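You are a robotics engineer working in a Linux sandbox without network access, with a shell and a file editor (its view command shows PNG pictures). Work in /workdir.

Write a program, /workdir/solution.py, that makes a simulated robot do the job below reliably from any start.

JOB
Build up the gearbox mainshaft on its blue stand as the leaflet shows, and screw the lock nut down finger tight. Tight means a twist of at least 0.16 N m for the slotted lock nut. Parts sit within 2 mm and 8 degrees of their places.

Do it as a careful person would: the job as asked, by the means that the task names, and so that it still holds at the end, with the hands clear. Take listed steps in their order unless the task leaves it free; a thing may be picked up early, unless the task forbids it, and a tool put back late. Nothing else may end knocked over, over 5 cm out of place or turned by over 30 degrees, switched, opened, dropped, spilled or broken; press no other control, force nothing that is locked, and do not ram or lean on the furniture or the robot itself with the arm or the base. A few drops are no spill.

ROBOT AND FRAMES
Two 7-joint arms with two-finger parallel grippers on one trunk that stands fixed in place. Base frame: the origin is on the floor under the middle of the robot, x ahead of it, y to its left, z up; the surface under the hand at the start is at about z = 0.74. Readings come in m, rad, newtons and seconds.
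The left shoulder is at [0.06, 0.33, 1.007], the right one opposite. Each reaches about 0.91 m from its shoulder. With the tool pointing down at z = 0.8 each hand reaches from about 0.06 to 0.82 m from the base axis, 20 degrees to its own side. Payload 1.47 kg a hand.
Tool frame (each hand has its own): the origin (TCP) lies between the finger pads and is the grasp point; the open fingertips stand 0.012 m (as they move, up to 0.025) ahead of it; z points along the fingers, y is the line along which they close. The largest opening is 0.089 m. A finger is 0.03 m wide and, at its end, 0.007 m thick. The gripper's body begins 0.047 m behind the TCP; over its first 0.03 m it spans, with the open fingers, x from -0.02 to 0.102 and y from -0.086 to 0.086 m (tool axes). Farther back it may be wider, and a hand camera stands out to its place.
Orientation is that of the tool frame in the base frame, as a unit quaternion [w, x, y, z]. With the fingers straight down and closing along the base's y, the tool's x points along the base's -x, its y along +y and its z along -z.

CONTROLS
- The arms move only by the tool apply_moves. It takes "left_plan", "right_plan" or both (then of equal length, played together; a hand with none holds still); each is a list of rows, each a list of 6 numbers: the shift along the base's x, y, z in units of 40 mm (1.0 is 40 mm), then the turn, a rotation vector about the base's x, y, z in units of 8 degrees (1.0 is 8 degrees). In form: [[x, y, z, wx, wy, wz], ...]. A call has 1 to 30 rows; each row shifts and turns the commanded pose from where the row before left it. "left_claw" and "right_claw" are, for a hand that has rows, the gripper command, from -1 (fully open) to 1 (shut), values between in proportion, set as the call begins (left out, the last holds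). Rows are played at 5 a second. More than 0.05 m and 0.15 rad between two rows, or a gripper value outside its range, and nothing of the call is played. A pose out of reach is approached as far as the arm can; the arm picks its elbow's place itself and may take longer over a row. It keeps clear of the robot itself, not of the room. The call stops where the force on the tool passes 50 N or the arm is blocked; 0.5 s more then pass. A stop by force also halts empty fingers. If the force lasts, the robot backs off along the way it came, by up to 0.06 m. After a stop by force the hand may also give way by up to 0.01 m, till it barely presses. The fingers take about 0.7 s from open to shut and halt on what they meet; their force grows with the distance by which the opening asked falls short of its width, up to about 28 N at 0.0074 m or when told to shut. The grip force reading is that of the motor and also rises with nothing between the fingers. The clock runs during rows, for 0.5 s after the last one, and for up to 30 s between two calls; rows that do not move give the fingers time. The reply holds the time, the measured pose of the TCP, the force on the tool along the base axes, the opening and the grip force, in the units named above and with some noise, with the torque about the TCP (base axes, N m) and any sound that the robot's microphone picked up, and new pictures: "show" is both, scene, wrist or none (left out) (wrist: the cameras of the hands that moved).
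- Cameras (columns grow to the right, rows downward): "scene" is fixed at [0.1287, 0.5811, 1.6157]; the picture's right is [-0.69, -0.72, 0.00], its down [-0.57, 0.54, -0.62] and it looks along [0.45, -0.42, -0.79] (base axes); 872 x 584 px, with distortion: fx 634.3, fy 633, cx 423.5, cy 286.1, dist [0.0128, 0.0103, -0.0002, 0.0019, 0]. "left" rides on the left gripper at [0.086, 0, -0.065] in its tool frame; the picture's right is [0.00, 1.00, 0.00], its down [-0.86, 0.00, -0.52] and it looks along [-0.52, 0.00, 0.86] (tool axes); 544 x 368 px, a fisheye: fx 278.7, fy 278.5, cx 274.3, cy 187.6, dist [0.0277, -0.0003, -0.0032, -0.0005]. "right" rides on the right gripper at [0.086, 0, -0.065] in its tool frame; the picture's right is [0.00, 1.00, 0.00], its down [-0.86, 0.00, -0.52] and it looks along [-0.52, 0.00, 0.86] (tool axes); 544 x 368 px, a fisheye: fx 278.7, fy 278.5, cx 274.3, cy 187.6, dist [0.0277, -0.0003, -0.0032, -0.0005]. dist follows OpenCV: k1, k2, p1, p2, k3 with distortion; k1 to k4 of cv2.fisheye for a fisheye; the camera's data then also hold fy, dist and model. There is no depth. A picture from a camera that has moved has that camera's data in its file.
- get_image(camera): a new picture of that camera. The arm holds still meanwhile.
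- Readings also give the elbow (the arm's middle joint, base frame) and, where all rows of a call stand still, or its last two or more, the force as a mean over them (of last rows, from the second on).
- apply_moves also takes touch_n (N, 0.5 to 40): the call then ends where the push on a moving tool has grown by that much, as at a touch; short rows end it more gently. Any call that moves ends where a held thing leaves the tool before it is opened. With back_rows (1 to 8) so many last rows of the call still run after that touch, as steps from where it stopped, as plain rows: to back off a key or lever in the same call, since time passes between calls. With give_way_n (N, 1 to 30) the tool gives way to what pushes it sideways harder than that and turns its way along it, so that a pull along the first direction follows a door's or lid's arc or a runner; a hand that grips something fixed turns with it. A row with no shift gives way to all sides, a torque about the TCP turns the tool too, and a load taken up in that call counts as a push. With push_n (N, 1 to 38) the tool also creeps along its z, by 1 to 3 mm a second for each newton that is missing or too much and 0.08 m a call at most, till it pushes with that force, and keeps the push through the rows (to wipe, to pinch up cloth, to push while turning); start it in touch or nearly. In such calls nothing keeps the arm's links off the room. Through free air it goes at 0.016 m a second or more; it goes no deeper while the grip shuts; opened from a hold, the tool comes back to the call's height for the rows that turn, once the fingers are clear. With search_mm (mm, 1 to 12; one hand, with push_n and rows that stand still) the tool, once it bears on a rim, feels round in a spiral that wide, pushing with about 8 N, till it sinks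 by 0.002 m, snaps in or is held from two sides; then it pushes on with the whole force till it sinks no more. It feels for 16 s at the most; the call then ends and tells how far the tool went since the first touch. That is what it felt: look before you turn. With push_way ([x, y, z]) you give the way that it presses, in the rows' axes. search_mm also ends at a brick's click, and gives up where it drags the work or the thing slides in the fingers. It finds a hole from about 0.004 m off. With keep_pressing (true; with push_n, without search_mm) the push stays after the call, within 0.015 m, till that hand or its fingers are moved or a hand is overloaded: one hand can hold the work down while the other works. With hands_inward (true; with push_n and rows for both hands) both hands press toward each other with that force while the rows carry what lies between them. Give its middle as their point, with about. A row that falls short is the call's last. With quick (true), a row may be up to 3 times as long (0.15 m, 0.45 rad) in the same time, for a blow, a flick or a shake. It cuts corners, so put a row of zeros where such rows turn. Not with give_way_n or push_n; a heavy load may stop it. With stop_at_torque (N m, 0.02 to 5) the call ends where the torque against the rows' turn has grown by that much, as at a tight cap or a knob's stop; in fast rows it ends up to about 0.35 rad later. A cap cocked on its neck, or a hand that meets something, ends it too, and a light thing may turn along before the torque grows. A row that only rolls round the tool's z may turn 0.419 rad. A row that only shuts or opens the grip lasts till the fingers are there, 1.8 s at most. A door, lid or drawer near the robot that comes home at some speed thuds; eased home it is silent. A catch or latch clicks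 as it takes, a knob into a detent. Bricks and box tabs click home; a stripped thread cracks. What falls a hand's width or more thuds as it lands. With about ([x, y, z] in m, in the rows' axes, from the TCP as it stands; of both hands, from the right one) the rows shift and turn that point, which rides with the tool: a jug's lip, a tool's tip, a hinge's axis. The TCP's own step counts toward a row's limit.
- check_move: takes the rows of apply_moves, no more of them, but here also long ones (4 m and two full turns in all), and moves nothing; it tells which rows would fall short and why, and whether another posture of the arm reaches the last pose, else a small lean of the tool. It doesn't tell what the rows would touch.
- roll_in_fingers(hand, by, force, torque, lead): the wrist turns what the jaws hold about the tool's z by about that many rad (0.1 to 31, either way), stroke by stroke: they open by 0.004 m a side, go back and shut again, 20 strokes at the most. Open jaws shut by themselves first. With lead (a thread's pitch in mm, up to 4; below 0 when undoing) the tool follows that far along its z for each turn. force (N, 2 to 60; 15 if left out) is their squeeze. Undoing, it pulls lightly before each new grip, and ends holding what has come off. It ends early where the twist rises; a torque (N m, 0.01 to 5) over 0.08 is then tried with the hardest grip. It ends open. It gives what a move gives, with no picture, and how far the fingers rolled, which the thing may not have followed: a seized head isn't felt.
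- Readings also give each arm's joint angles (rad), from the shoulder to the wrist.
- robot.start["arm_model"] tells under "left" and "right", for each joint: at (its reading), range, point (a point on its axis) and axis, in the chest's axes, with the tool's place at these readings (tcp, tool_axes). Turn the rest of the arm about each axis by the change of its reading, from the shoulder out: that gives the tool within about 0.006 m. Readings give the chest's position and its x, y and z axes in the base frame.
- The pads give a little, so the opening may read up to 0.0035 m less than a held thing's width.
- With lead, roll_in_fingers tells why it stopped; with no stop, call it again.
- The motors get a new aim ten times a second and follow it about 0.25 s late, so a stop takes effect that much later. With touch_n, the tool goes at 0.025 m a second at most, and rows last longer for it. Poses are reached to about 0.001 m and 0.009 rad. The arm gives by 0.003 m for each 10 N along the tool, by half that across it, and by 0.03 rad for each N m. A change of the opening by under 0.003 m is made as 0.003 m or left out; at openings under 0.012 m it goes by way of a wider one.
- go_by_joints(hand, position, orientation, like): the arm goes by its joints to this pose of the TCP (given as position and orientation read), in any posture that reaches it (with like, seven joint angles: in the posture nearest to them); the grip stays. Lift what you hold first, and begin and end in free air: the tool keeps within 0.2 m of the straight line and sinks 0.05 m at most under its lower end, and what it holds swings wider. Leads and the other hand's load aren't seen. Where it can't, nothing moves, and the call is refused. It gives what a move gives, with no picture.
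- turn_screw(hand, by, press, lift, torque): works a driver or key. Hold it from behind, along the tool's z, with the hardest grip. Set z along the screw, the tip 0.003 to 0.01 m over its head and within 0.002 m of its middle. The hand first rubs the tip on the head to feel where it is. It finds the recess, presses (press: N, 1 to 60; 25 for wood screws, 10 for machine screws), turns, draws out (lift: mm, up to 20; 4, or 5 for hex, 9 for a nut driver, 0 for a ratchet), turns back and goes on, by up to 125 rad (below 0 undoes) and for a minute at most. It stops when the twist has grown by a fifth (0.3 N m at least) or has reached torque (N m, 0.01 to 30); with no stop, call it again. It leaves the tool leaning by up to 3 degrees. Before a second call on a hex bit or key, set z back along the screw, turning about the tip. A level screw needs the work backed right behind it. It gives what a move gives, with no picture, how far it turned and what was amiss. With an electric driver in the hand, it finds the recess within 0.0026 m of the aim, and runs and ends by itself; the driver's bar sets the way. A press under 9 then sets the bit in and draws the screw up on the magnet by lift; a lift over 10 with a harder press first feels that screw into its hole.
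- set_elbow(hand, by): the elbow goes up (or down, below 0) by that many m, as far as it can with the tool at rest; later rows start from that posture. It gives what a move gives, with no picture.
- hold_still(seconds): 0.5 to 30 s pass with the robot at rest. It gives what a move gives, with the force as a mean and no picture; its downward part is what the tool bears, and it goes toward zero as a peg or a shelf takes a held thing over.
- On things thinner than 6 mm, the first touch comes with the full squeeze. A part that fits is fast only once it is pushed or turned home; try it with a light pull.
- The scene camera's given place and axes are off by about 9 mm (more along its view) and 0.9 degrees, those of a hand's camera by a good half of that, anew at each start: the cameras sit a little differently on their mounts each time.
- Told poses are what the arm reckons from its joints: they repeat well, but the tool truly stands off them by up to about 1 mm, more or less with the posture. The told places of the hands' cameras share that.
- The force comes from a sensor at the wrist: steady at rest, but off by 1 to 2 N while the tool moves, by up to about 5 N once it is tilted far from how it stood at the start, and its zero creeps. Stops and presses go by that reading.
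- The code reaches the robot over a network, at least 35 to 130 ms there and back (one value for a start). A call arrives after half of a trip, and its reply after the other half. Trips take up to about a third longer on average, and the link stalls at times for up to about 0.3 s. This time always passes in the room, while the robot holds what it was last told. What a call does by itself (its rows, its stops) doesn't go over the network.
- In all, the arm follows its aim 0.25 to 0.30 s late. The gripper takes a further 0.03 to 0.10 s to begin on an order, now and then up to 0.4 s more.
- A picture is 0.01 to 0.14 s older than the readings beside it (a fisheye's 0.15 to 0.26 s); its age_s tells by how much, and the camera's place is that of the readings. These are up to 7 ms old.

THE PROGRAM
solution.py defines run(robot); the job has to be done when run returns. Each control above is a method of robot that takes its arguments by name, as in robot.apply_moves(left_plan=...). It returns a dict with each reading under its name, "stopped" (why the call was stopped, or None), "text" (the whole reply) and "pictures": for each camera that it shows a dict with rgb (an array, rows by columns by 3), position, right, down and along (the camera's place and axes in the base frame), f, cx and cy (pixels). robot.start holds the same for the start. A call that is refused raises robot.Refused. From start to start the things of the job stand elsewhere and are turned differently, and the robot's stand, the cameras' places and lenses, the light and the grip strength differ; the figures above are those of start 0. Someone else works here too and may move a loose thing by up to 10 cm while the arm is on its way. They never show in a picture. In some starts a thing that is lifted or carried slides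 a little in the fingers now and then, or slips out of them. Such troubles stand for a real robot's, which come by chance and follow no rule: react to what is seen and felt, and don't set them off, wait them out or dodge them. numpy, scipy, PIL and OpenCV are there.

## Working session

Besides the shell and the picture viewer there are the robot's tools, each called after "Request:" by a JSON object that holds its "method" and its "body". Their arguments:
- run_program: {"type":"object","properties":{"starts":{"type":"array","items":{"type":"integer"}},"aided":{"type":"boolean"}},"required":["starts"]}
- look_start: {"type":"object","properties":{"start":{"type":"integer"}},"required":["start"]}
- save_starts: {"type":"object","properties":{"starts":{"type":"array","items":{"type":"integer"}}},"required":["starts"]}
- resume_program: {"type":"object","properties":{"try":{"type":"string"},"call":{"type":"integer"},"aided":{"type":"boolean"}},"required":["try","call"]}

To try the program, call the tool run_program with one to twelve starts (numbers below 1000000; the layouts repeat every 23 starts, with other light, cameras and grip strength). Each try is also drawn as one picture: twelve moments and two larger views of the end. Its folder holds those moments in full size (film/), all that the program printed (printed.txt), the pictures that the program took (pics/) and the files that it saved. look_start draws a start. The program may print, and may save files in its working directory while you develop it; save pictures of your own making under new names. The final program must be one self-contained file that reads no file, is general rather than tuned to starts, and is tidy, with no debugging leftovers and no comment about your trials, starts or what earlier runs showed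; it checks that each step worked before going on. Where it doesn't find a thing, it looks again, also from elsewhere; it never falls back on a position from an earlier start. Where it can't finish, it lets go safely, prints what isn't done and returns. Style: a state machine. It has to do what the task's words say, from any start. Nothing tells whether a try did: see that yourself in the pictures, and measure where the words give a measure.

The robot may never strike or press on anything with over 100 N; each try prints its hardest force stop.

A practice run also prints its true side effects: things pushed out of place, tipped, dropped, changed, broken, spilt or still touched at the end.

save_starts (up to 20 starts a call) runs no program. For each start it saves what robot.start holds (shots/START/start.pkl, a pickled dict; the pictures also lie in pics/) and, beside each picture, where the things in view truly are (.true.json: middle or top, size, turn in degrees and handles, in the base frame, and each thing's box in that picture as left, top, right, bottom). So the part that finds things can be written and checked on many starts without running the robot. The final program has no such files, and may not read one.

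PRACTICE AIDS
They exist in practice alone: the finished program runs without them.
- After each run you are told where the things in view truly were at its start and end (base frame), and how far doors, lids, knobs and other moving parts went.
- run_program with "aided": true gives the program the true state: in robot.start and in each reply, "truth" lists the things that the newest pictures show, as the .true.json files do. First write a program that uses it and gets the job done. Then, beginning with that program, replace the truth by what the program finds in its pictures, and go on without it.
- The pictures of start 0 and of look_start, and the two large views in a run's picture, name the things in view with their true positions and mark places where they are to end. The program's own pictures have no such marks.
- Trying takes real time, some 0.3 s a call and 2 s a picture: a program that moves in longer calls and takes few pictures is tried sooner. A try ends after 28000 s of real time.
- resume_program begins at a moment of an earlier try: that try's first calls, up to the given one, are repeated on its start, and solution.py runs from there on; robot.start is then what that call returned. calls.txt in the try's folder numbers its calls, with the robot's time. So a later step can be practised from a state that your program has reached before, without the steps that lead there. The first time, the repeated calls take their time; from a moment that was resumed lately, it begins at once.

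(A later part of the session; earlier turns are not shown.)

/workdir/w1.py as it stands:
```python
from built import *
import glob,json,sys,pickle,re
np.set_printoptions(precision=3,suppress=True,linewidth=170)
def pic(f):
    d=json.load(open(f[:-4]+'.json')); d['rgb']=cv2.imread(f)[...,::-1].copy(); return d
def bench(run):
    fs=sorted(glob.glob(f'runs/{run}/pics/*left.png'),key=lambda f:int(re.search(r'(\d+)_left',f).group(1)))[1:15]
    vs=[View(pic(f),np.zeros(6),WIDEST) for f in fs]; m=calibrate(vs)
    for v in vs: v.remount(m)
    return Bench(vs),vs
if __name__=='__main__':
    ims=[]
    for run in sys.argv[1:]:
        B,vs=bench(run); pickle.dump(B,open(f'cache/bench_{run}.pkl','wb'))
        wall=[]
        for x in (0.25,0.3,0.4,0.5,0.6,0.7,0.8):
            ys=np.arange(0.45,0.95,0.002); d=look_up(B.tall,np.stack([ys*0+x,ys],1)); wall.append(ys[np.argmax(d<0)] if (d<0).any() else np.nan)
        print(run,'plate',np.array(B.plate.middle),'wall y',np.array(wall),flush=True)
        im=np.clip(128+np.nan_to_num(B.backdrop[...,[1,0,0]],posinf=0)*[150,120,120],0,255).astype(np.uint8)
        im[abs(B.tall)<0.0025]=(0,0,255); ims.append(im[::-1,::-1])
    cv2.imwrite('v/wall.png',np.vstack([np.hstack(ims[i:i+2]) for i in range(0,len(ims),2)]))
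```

```bash
cd /workdir && ls && cat src/a_basics.py src/b_arm.py src/c_room.py src/d_hand.py
```

```text
__pycache__
bc.py
build.py
built.py
built_040.py
built_043.py
cache
cal0.py
cam.py
col1.py
core0.py
data.py
dev.py
e1.py
e2.py
e3.py
e4.py
e5.py
ed.py
ev.py
exp0.py
exp1.py
exp2.py
exp3.py
feat.py
kin0.py
lay.py
lg.sh
lib0.py
mkplan.py
mont.py
o1.txt
o2.txt
o3.txt
o4.txt
p1.py
p2.py
p3.py
pics
plans.json
rl.py
runs
seq.py
sh.py
shots
solution.py
src
src_bak1
src_bak2
src_bak3
start0
stub.py
t1.py
t10.py
t11.py
t12.py
t13.py
t14.py
t15.py
t16.py
t17.py
t18.py
t19.py
t2.py
t20.py
t21.py
t22.py
t23.py
t24.py
t25.py
t26.py
t27.py
t28.py
t29.py
t3.py
t30.py
t31.py
t32.py
t33.py
t34.py
t35.py
t36.py
t37.py
t38.py
t39.py
t4.py
t40.py
t41.py
t42.py
t43.py
t44.py
t45.py
t46.py
t47.py
t48.py
t49.py
t5.py
t50.py
t51.py
t52.py
t53.py
t54.py
t55.py
t56.py
t6.py
t7.py
t8.py
t9.py
tr.py
unused.py
v
v1.py
w1.py
w2.py
w3.py
w4.py
"""Builds up the gearbox mainshaft on its stand and screws the lock nut down finger tight.

The hand cameras calibrate themselves on a survey of the bench. Every part is a body of revolution
that is fitted to the pictures. The left hand takes each part with leaning fingers, so that the shaft
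can pass the palm, threads it on and feels its height. Lengths are in m, angles in rad.
"""
from dataclasses import dataclass
from itertools import cycle, product

import cv2
import numpy as np
from scipy import ndimage
from scipy.optimize import least_squares, linear_sum_assignment
from scipy.spatial.transform import Rotation

MM = 0.001
DEG = np.pi / 180
UP = np.array([0.0, 0.0, 1.0])
BENCH = 0.740
BOARD = BENCH + 0.008
PEG_SEAT = BENCH + 0.018
WIDEST = 0.0888
LENS = np.array([0.086, 0.0, -0.065])
LENS_AXES = np.array([[0.0, -0.8563, -0.5166], [1.0, 0.0, 0.0], [0.0, -0.5166, 0.8563]])


class Trouble(Exception):
    """A step did not come out as meant."""


def rot(vector):
    return Rotation.from_rotvec(vector).as_matrix()


def rotvec(matrix):
    return Rotation.from_matrix(matrix).as_rotvec()


def unit(v):
    return v / (np.linalg.norm(v, axis=-1, keepdims=True) + 1e-12)


def angle_between(a, b):
    return np.arccos(np.clip((unit(a) * unit(b)).sum(-1), -1, 1))


def level(heading):
    return np.array([np.cos(heading), np.sin(heading), 0.0])


def circle(count):
    """So many level unit vectors, evenly spread."""
    return np.array([level(turn) for turn in np.arange(count) * 2 * np.pi / count])


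def tilt_to(axis):
    """The shortest rotation that takes the vertical to this axis."""
    hinge = np.cross(UP, axis)
    hinge = unit(hinge) if np.linalg.norm(hinge) > 1e-9 else level(0)
    return rot(hinge * angle_between(UP, axis))


def aim(heading, lean):
    """Tool axes with the camera on the side of `heading` and the fingers leaning that way."""
    return rot(UP * heading) @ rot([0, -lean, 0]) @ np.diag([1.0, -1.0, -1.0])


def swing(width):
    """The angle of the fingers' links to the tool's z at this opening."""
    return np.arcsin(0.6448 - (WIDEST - width) / 0.11)


def fingertip(width):
    """How far the fingertips stand ahead of the TCP at this opening."""
    return 0.012 + 0.055 * (np.cos(swing(width)) - np.cos(swing(WIDEST)))


def maximise(score, spread, rounds=9, count=120):
    """Cross-entropy search round the origin. `score` gets many trials at once and whether to be coarse."""
    random = np.random.default_rng(0)
    mean, cover = np.zeros(len(spread)), np.diag(spread)
    for turn in range(rounds):
        trials = mean + random.standard_normal((count * (1 if turn else 3), len(mean))) @ cover.T
        trials[0] = mean
        scores = score(trials, turn < rounds / 2)
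        best = np.argsort(-scores)[:count // 10]
        weights = np.log((len(best) + 1) / np.arange(1, len(best) + 1))
        mean = weights @ trials[best] / weights.sum()
        cover = np.linalg.cholesky(0.8 * np.cov(trials[best].T) + 0.2 * cover @ cover.T + 1e-14 * np.eye(len(mean)))
    return scores[best[0]], trials[best[0]]
class Arm:
    """Kinematics of one arm, for many postures at once."""

    def __init__(self, start, side):
        model = start["arm_model"][side]
        chest, origin = np.array(start["chest axes"]).T, np.array(start["chest position"])
        self.at, self.limits = np.array(model["at"]), np.array(model["range"])
        self.points = np.array(model["point"]) @ chest.T + origin
        self.axes = unit(np.array(model["axis"]) @ chest.T)
        self.cross = np.array([np.cross(np.eye(3), axis) for axis in self.axes])
        self.tcp = chest @ model["tcp"] + origin
        self.tool = rot(rotvec(chest @ np.array(model["tool_axes"]).T))
        self.low, self.high = self.limits[:, 0] + 0.6, self.limits[:, 1] - 0.6
        self.low[3], self.high[3], self.low[5] = 0.8, 2.7, 0.65
        self.blocked = []       # postures on the way to which the arm has met something

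    def forward(self, q):
        """Tool position, tool axes, and a point and the axis of each joint."""
        R, shift = np.tile(np.eye(3), (len(q), 1, 1)), np.zeros((len(q), 3))
        points, axes = [], []
        for point, axis, cross, turn in zip(self.points, self.axes, self.cross, (q - self.at).T[..., None, None]):
            points.append(R @ point + shift)
            axes.append(R @ axis)
            R = R @ (np.eye(3) + np.sin(turn) * cross + (1 - np.cos(turn)) * (cross @ cross))
            shift = points[-1] - R @ point
        return R @ self.tcp + shift, R @ self.tool, np.stack(points, 1), np.stack(axes, 1)

    def strain(self, q):
        """Grows near joint limits, a straight elbow, a straight wrist or a posture that was blocked."""
        shunned = sum(3 * np.exp(-((q - posture) ** 2).sum(-1)) for posture in self.blocked)
        return 4 * ((q - np.clip(q, self.low, self.high)) ** 2).sum(-1) + 0.25 * q[..., 2] ** 2 + shunned

    def solve(self, p, R, q, steps=26):
        """Least strained postures for these poses, starting from q; also which of them are valid."""
        for step in range(steps):
            tcp, tool, points, axes = self.forward(q)
            error = np.hstack([p - tcp, 0.3 * rotvec(R @ tool.transpose(0, 2, 1))])
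            jacobian = np.concatenate([np.cross(axes, tcp[:, None] - points), 0.3 * axes], 2)
            ease = 4 * (np.clip(q, self.low, self.high) - q)
            damping = 4.0 * (ease != 0) + 0.3
            damping[:, 2] += 0.25
            ease[:, 2] -= 0.25 * q[:, 2]
            weight = 10 ** min(2 + 0.4 * step, 5.5)
            normal = weight * jacobian @ jacobian.transpose(0, 2, 1) + damping[..., None] * np.eye(7)
            pull = weight * jacobian @ error[..., None] + ease[..., None] * (step < steps - 4)
            change = np.linalg.solve(normal, pull)[..., 0]
            q = q + change * np.minimum(1, 0.4 / (abs(change).max(1, keepdims=True) + 1e-9))
        inside = ((q > self.limits[:, 0] + 0.1) & (q < self.limits[:, 1] - 0.1)).all(1)
        return q, inside & (np.linalg.norm(error, axis=1) < 0.5 * MM) & (q[:, 3] > 0.55) & (q[:, 5] > 0.25)

    def postures(self, p, R):
        """The best posture for each pose and its strain, which is infinite where there is none."""
        p, R = np.atleast_2d(p), R.reshape(-1, 3, 3)
        wrist = p - 0.25 * R[:, :, 2] - self.points[0]
        bearing = np.arctan2(wrist[:, 1], wrist[:, 0])
        heading = np.arctan2(R[:, 1, 0] + R[:, 0, 1], R[:, 0, 0] - R[:, 1, 1])
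        turn = (heading - bearing + np.pi) % (2 * np.pi) - np.pi
        seeds = np.tile([0, 0.3, 0, 1.8, 0, 0.8, 0], (3, len(p), 1))
        seeds[..., 0] = bearing * self.axes[0, 2]
        seeds[..., 4] = np.array([-1.3, 0, 1.3])[:, None]
        seeds[..., 6] = -turn * self.axes[0, 2] - 0.8 * seeds[..., 4]
        q, valid = self.solve(np.tile(p, (3, 1)), np.tile(R, (3, 1, 1)), seeds.reshape(-1, 7))
        strain = np.where(valid, self.strain(q), np.inf).reshape(3, -1)
        return q.reshape(3, -1, 7)[strain.argmin(0), np.arange(len(p))], strain.min(0)

    def links(self, q):
        """Balls (x, y, z, radius) that cover the elbow, the cranked forearm and the wrist."""
        tcp, tool, points, axes = self.forward(q)
        elbow, wrist = points[:, 3], points[:, 5]
        forearm = unit(axes[:, 4] * (axes[:, 4] * (wrist - elbow)).sum(1, keepdims=True))
        middles = [elbow, *(wrist - back * forearm for back in (0.24, 0.15, 0.075, 0))]
        middles += [tcp - back * tool[:, :, 2] for back in (0.17, 0.21, 0.25)]
        radii = np.broadcast_to(np.array([0.12] * 2 + [0.08] * 3 + [0.05] * 3)[:, None], (len(q), 8, 1))
        return np.concatenate([np.stack(middles, 1), radii], 2)
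CELL = 0.002
CORNER = np.array([0.21, -0.60])
GRID = CORNER + CELL * np.moveaxis(np.indices((420, 780)), 0, -1)


def look_up(chart, places):
    cells = np.moveaxis((places[..., :2] - CORNER) / CELL, -1, 0)
    return ndimage.map_coordinates(chart, cells, order=1, mode="nearest")


def box_points(xs, ys, zs, spacing):
    ticks = [np.linspace(a, b, int(np.ceil((b - a) / spacing)) + 1) for a, b in (xs, ys, zs)]
    return np.stack(np.meshgrid(*ticks), -1).reshape(-1, 3)


GRIPPER_BODY = np.vstack([
    box_points((-0.020, 0.028), (-0.048, 0.048), (-0.047, -0.047), 0.012),
    box_points((-0.022, 0.030), (-0.051, 0.051), (-0.095, -0.070), 0.026),
    box_points((-0.037, 0.037), (-0.045, 0.045), (-0.150, -0.120), 0.030),
    box_points((-0.053, -0.030), (-0.016, 0.016), (-0.110, -0.075), 0.018),
    box_points((0.070, 0.102), (-0.014, 0.014), (-0.090, -0.058), 0.016),
    np.linspace([0.035, 0, -0.120], [0.075, 0, -0.085], 4)])


def finger_points(width):
    """Points, in tool axes, that outline each of the two fingers at this opening."""
    pad = [(x, y, -back) for x in (-15, -5, 5, 15) for y in (0, 7) for back in (0, 5, 11, 19, 30, 44)]
    bone = [(x, y, -back) for x in (-8, 8) for y, back in ((15, 8), (15, 20), (15, 33), (19, 44))]
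    finger = MM * np.array(pad + bone) + [0, width / 2, fingertip(width)]
    knuckle = [0, 0.035, -0.091] + 0.057 * np.array([0, np.sin(swing(width) + 0.49), np.cos(swing(width) + 0.49)])
    finger = np.vstack([finger, *np.linspace(knuckle + [[-0.006, 0, 0], [0.006, 0, 0]], finger[[-5, -1]], 4)[:3]])
    return finger, finger * [1, -1, 1]


def gripper_points(width):
    return np.vstack([*finger_points(width), GRIPPER_BODY])


def placed(points, p, R):
    """Tool points in the base frame, for each of the poses."""
    return points @ np.swapaxes(R, -1, -2) + p[..., None, :]


@dataclass
class Prism:
    """An obstacle: a rounded rectangle that stands on the bench and reaches up to `top`."""
    middle: tuple
    top: float
    radius: float = 0.0
    half: tuple = (0.0, 0.0)
    yaw: float = 0.0

    def beside(self, points):
        """Level distance of the points from its sides; below zero within them."""
        dx, dy, c, s = points[..., 0] - self.middle[0], points[..., 1] - self.middle[1], *level(self.yaw)[:2]
        u, v = abs(c * dx + s * dy) - self.half[0], abs(c * dy - s * dx) - self.half[1]
        return np.hypot(np.maximum(u, 0), np.maximum(v, 0)) + np.minimum(np.maximum(u, v), 0) - self.radius


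@dataclass
class Room:
    """Obstacles: prisms, and a chart of the distance from whatever is tall. The leaflet, at `leaflet_y`, leans back."""
    prisms: list
    tall: np.ndarray = None
    leaflet_y: float = 0.0

    def clearance(self, points, within=0.06):
        """Distance of each point from the nearest obstacle; below zero inside one, `within` at most."""
        flat = points.reshape(-1, 3)
        gap = np.full(len(flat), within)
        for prism in self.prisms:
            near = np.flatnonzero(flat[:, 2] < prism.top + within)
            near = near[abs(flat[near, 1] - prism.middle[1]) < np.hypot(*prism.half) + prism.radius + within]
            side, above = prism.beside(flat[near]), flat[near, 2] - prism.top
            distance = np.hypot(np.maximum(side, 0), np.maximum(above, 0)) + np.minimum(np.maximum(side, above), 0)
            gap[near] = np.minimum(gap[near], distance)
        if self.tall is not None:
            above = flat[:, 2] - (BENCH + 0.28)
            back = np.clip(0.3 * (flat[:, 2] - BENCH), 0, 0.04) * (abs(flat[:, 1] - self.leaflet_y) < 0.15)
            gap = np.minimum(gap, np.maximum(look_up(self.tall, flat) + back, above))
        return gap.reshape(points.shape[:-1])

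    def sight(self, place, ways):
        """How far from all obstacles a line of sight passes that leaves the place in each of these ways."""
        return self.clearance(place + np.multiply.outer(np.linspace(0.04, 0.2, 17), ways)).min(0)


def side_wall(y):
    return Prism((0.5, y + 0.3), 2.0, half=(1.0, 0.3))


TRUNK = Prism((0, 0), 1.4, radius=0.17)
UNEXPLORED = Room([Prism((0.6, 0.1), 0.92, half=(0.4, 0.9)), Prism((1.05, 0.1), 1.03, half=(0.2, 0.9)),
                   side_wall(0.62)])
RESTS = {"left": (np.array([0.36, 0.40, 1.10]), aim(0, 0)),
         "right": (np.array([0.25, -0.48, 1.12]), aim(-60 * DEG, 0))}


class Hand:
    """One arm with its gripper and camera. `held` is the part in its fingers, in tool axes."""

    def __init__(self, robot, side):
        self.robot, self.side = robot, side
        self.arm = Arm(robot.start, side)
        shoulder, rest = self.arm.points[0] * [1, -1, 1], RESTS["right" if side == "left" else "left"][0]
        dx, dy, _ = (rest - shoulder) / 2
        self.neighbour = Prism((shoulder + rest) / 2, 1.5, 0.12, (np.hypot(dx, dy), 0), np.arctan2(dy, dx))
        self.mount = None
        self.held = None
        self.read(robot.start)

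    def read(self, reply):
        def reading(name):
            return np.array(reply[f"{self.side}_{name}"], float)

        self.p, self.q, self.width = reading("position"), reading("joint angles"), float(reading("width"))
        self.R = Rotation.from_quat(np.roll(reading("orientation"), -1)).as_matrix()
        self.stopped, self.rolled = reply["stopped"], abs(reply.get("fingers rolled", 0.0))
        self.fell_short = any("out of reach" in key for key in reply)

    def call(self, control, **arguments):
        try:
            self.read(getattr(self.robot, control)(**arguments))
        except self.robot.Refused as refusal:
            raise Trouble(f"{control} was refused: {refusal}") from None
        if self.held and self.width < self.held.gripped - 8 * MM:
            name, self.held = self.held.kind.name, None
            raise Trouble(f"the {name} slipped out of the fingers")

    def play(self, rows, **options):
        self.call("apply_moves", **{f"{self.side}_plan": np.array(rows).tolist()}, **options)

    def look(self):
        self.call("hold_still", seconds=0.5)
        picture = self.robot.get_image(camera=self.side)["pictures"][self.side]
        return View(picture, np.zeros(6) if self.mount is None else self.mount, self.width)

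    def grip(self, width):
        self.held = None
        self.play([[0.0] * 6], **{f"{self.side}_claw": float(np.clip(1 - 2 * width / WIDEST, -1, 1))})

    def jump(self, q, p, R):
        self.call("go_by_joints", hand=self.side, position=p.tolist(), like=q.tolist(),
                  orientation=np.roll(Rotation.from_matrix(R).as_quat(), 1).tolist())
        if self.stopped:
            if "left the tool" not in self.stopped:
                self.arm.blocked.append(q)
            raise Trouble(f"stopped on the way: {self.stopped}")

    def slide(self, p, R=None, step=0.03, touch=None):
        """Moves straight to a pose. With `touch` (N), a contact that is met twice in one place ends the move."""
        R = self.R if R is None else R
        for repeat in range(4):
            start, shift, turn = self.p, p - self.p, rotvec(R @ self.R.T)
            count = int(min(29, max(np.linalg.norm(shift) / step, np.linalg.norm(turn) / (4 * DEG)))) + 1
            row = [*(shift / count / 0.04), *(turn / count / (8 * DEG))]
            self.play([row] * count, **({"touch_n": touch} if touch else {}))
            if self.fell_short:
                self.jump(self.q, self.p, self.R)
                raise Trouble("a move went out of reach")
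            if self.stopped and not touch and "left the tool" not in self.stopped:
                raise Trouble(f"a move was stopped: {self.stopped}")
            if np.linalg.norm(p - self.p) < 2.5 * MM or repeat and np.linalg.norm(self.p - start) < MM:
                break

    def settle(self, p, R):
        """Goes to a pose in free air and takes out most of what is left of the error."""
        self.slide(p, R, step=0.015)
        for _ in range(3):
            turn = rotvec(R @ self.R.T)
            if np.linalg.norm((p - self.p) * [1, 1, 0.5]) < 0.6 * MM and np.linalg.norm(turn) < 0.6 * DEG:
                break
            self.slide(self.p + 0.7 * (p - self.p), rot(0.7 * turn) @ self.R)

    def outline(self, width=None):
        """Points, in tool axes, that outline the gripper and what it holds."""
        return np.vstack([gripper_points(width or self.width), *([self.held.outline()] if self.held else [])])

    def arm_gaps(self, q, room):
        balls = self.arm.links(q)
        return (np.minimum(room.clearance(balls[..., :3], 0.18), self.neighbour.beside(balls)) - balls[..., 3]).min(1)

    def gaps(self, q, room):
        """For each posture, the least distance from the obstacles of the gripper with its load, and of the arm."""
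        points = placed(self.outline(), *self.arm.forward(q)[:2])
        gripper = np.min([room.clearance(points), TRUNK.beside(points), points[..., 2] - BENCH], (0, 2))
        return np.stack([gripper, self.arm_gaps(q, room)], 1)

    def raised(self, q):
        """The posture itself and postures higher up, each with its cost."""
        p, R = self.arm.forward(q[None])[:2]
        inward = -unit((p[0] - self.arm.points[0]) * [1, 1, 0])
        ways = [UP, *(UP + 0.7 * rot(UP * turn) @ inward for turn in (0, -1, 1))]
        shifts = np.array([rise * way for way in ways for rise in (0.03, 0.06, 0.1, 0.15, 0.22)])
        higher, valid = self.arm.solve(p + shifts, np.repeat(R, len(shifts), 0), np.tile(q, (len(shifts), 1)))
        return [(0.0, q)] + list(zip(np.linalg.norm(shifts[valid], axis=1), higher[valid]))

    def route(self, goal, room):
        """Postures that lead to the goal clear of the obstacles, as low as may be."""
        margins = np.minimum(0.02, self.gaps(np.array([self.q, goal]), room).min(0) - 4 * MM)

        def clear(a, b):
            return (self.gaps(np.linspace(a, b, 3 + int(abs(a - b).max() / 0.06)), room) >= margins).all()

        if clear(self.q, goal):
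            return [goal]
        ups = [(cost, q) for cost, q in self.raised(self.q) if clear(self.q, q)]
        downs = [(cost, q) for cost, q in self.raised(goal) if clear(q, goal)]
        for _, up, down in sorted(((a + b, up, down) for a, up in ups for b, down in downs), key=lambda way: way[0]):
            if clear(up, down):
                return [up, down, goal]
        middles, strain = self.arm.postures(np.tile(self.arm.points[0] * [1, 0.4, 0] + [0.42, 0, 1.08], (5, 1)),
                                            np.array([aim(heading * DEG, 0) for heading in (0, 50, -50, 100, -100)]))
        for middle in middles[np.isfinite(strain)]:
            up = next((q for _, q in ups if clear(q, middle)), None)
            down = next((q for _, q in downs if clear(middle, q)), None)
            if up is not None and down is not None:
                return [up, middle, down, goal]
        raise Trouble("there is no free way for the arm")

    def travel(self, p, R, room):
        """Goes to a pose through free air, in stages that keep to the route; in short ones with a part in hand."""
        goal, strain = self.arm.postures(p, R)
        if not np.isfinite(strain[0]):
            raise Trouble("a pose is out of reach")
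        for corner in self.route(goal[0], room):
            if abs(corner - self.q).max() < 0.01:
                continue
            way, turn = self.arm.forward(np.linspace(self.q, corner, 9))[0], abs(corner - self.q).max()
            length = np.linalg.norm(np.diff(way, axis=0), axis=1).sum() + 0.12 * turn
            stages = np.linspace(self.q, corner, 2 + int(max(turn, length / (0.16 if self.held else 0.7))))[1:]
            for stage in zip(stages, *self.arm.forward(stages)[:2]):
                self.jump(*stage)

    def view_from(self, target, ways, distance, room):
        """Takes a picture of the target from the handiest of these directions, if any will do."""
        axes = np.array([aim(heading, lean) for heading in np.arange(0, 360, 20) * DEG
                         for lean in np.arange(-10, 61, 10) * DEG])
        sight = -np.einsum("wi,rij->wrj", ways, axes)
        pitch = np.arctan2(-sight[..., 0], sight[..., 2])
        way, turn = np.nonzero((abs(pitch - 19 * DEG) < 8 * DEG) & (abs(sight[..., 1]) < 0.55))
        if not len(way):
            return None
        p = target + distance * ways[way] - axes[turn] @ LENS
        q, strain = self.arm.postures(p, axes[turn])
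        cost = strain + abs(q - self.q).max(1)
        for best in np.argsort(cost)[:np.isfinite(cost).sum()]:
            if self.gaps(q[best][None], room).min() > 0.025:
                self.travel(p[best], axes[turn[best]], room)
                return self.look()
        return None
```

```bash
cd /workdir && cat w4.py w3.py build.py stub.py
```

```text
from w3 import *
S=scene('043_start314')
s=pickle.load(open('runs/044_start314/state.pkl','rb')); q=np.array([s['left_joint angles']])
wall=Room([Prism(**S['wall'])]); ref=Hand(Fake(),'left')
print('blocked posture gap mm',ref.arm_gaps(q,wall)*1e3)
def setup(M):
    j=M.Job(Fake()); B=M.Bench.__new__(M.Bench); P=lambda d:M.Prism(**d)
    B.plate,B.wall,B.boards,B.clutter,B.tall,B.pegs,B.bare_pegs,B.parts=P(S['plate']),P(S['wall']),[P(b) for b in S['boards']],[],S['tall'],S['pegs'],[],[]
    j.bench=B; j.tip=np.array([*B.plate.middle,BENCH+SHAFT_HEIGHT]); j.heading=-100*DEG; j.gap=1
    for h in j.left,j.right:
        r=Hand(Fake(),h.side)
        def jump(q,p,R,h=h,r=r): j.gap=min(j.gap,r.arm_gaps(np.linspace(h.q,q,6),wall).min()); h.q,h.p,h.R=q,p,R
        def grip(w,h=h): h.width=min(w,WIDEST); h.held=None
        h.jump,h.grip,h.look=jump,grip,lambda h=h:type('V',(),dict(p=h.p+h.R@LENS))
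    j.rest(j.right); return j
rnd=np.random.default_rng(int(sys.argv[1])); J={M:setup(M) for M in(old,new)}; t0=time.time(); n=0; tot={old:[0,0,0],new:[0,0,0]}
while time.time()-t0<420:
    step=int(rnd.choice([1,2,4,5,7,8,9,10,11,13])); xy=[rnd.uniform(.3,.85),rnd.uniform(.3,.58)]; tilt=rnd.choice([0,12,20,90],p=[.3,.3,.25,.15])*DEG; axis=UP*np.cos(tilt)+level(rnd.uniform(0,6.28))*np.sin(tilt); res=[]
    for M,j in J.items():
        j.step=step; j.gap=1; j.left.held=None
        part=M.Part(j.kind,np.array([*xy,.8]),axis); part=part.laid_on(BOARD if j.bench.off_boards(part.middle)<part.kind.diameter/2 else BENCH); j.bench.parts=[part]
        try:
            j.left.travel(j.tip+.07*UP,aim(j.heading,64*DEG),j.room()); v=len(j.close_looks(part)); g=M.plan_grasp(j.left,part,j.room(part),j.suits)
            if g:
                j.hover(g); j.bench.parts=[]; j.left.width=g.held.gripped; j.left.held=g.held
                j.left.travel(*(M.upright(g.held,j.heading,j.tip+.035*UP) if j.suits(g.held) else (lambda p,R:(p+.045*UP,R))(*j.free_place())),j.room())
            r='none' if not g else 'ok' if j.suits(g.held) else 'unsuited'
        except M.Trouble as e: r=str(e)
        except AttributeError as e: r='no place'
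        res.append((r,round(j.gap*1e3))); tot[M][0]+=r in('ok','unsuited'); tot[M][1]+=j.gap<0; tot[M][2]+=r=='ok'
    n+=1
    if res[0][0]!=res[1][0] or res[1][0] not in('ok','unsuited') or min(res[0][1],res[1][1])<0: print(step,np.array(xy),round(tilt/DEG),res,flush=True)
print(n,'old (grasped, into wall, suited)',tot[old],'new',tot[new])
"""Dry run of all travels with a perfect fake robot, for the old and the new arm model."""
import sys,glob,pickle,os,re,time,json,importlib,numpy as np,cv2
import built as new, built_043 as old
from built import *
from w1 import pic
np.set_printoptions(precision=3,suppress=True,linewidth=170)
start=pickle.load(open('shots/314/start.pkl','rb'))
def scene(run):
    f=f'cache/scene_{run}.pkl'
    if not os.path.exists(f):
        fs=sorted(glob.glob(f'runs/{run}/pics/*left.png'),key=lambda f:int(re.search(r'(\d+)_left',f).group(1)))[1:15]
        vs=[View(pic(f),np.zeros(6),WIDEST) for f in fs]; m=calibrate(vs)
        for v in vs: v.remount(m)
        j=Job(Fake()); j.bench=Bench(vs); j.bench.find_parts(vs,[k for k,_ in STEPS],j.room()); B=j.bench
        pickle.dump(dict(plate=vars(B.plate),wall=vars(B.wall),boards=[vars(b) for b in B.boards],clutter=[vars(c) for c in B.clutter],tall=B.tall,pegs=B.pegs,parts=[(p.kind.name,p.middle,p.axis) for p in B.parts]),open(f,'wb'))
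    return pickle.load(open(f,'rb'))
class Fake:
    start=start; Refused=KeyError
def dry(M,S):
    j=M.Job(Fake()); B=M.Bench.__new__(M.Bench); P=lambda d:M.Prism(**d); K={k.name:k for k,_ in M.STEPS}
    B.plate,B.wall,B.boards,B.clutter,B.tall,B.pegs,B.bare_pegs=P(S['plate']),P(S['wall']),[P(b) for b in S['boards']],[P(c) for c in S['clutter']],S['tall'],S['pegs'],[]
    B.parts=[M.Part(K[n],m,a) for n,m,a in S['parts']]
    out=dict(gap=1,notes=[],cost=0,views=0,J=0); wall=new.Room([new.Prism(**S['wall'])])
    for h in j.left,j.right:
        ref=new.Hand(Fake(),h.side)
        def jump(q,p,R,h=h,ref=ref):
            b=ref.arm.links(np.linspace(h.q,q,6)); g=(wall.clearance(b[...,:3],.3)-b[...,3]).min(); out['gap']=min(out['gap'],g); out['J']+=1
            h.q,h.p,h.R=q,p,R
        def look(h=h):
            out['views']+=1; return type('V',(),dict(p=h.p+h.R@LENS))
        def grip(w,h=h): h.width=min(w,WIDEST); h.held=None
        h.jump,h.look,h.grip=jump,look,grip
    def survey():
        j.rest(j.right); j.left.grip(WIDEST); room=j.room(); n=0
        for x,y,hd,ln in M.SURVEY:
            R=aim(hd*DEG,ln*DEG); p=np.array([x,y,1.08])-R@LENS; q,s=j.left.arm.postures(p,R)
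            if np.isfinite(s[0]) and j.left.gaps(q,room).min()>0: j.left.travel(p,R,room); n+=1
        if n<14: out['notes'].append(f'survey {n}')
    survey(); j.bench=B; j.tip=np.array([*B.plate.middle,BENCH+SHAFT_HEIGHT]); j.heading=j.choose_heading(); survey()
    if abs(j.heading/DEG+100)>1: out['notes'].append(f'heading {j.heading/DEG}')
    for j.step in range(14):
        try:
            part=min((p for p in B.parts if p.kind is j.kind),key=lambda p:np.linalg.norm(p.middle-j.tip))
            n=len(j.close_looks(part))
            if n<2: out['notes'].append(f'{j.step}: {n} looks')
            g=M.plan_grasp(j.left,part,j.room(part),j.suits)
            if not g or not j.suits(g.held): out['notes'].append(f'{j.step}: '+('unsuited' if g else 'no left grasp')); B.parts.remove(part); continue
            out['cost']+=g.cost; j.hover(g); B.parts.remove(part); j.left.width=g.held.gripped; j.left.held=g.held
            j.left.travel(*M.upright(g.held,j.heading,j.tip+.035*UP),j.room())
        except M.Trouble as e: out['notes'].append(f'{j.step}: {e}')
    j.left.held=None; j.rest(j.left)
    return f"wall gap {out['gap']*1e3:4.0f} cost {out['cost']:.1f} J {out['J']} {out['notes']}"
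if __name__=='__main__':
    runs=[os.path.basename(d) for d in sorted(glob.glob('runs/043_*'))+sorted(glob.glob('runs/040_*'))[1:]]
    for run in runs[int(sys.argv[1])::2]:
        S=scene(run); print(run[4:],f"wall {S['wall']['middle'][1]-.3:.3f} | old",dry(old,S),'| new',dry(new,S),flush=True)
import glob,sys
parts=[open(f).read().strip('\n') for f in sorted(glob.glob('/workdir/src/*.py'))]
open('/workdir/built.py','w').write('\n\n\n'.join(parts)+'\n')
import sys
sys.path.insert(0,'/workdir')
from dev import run
```

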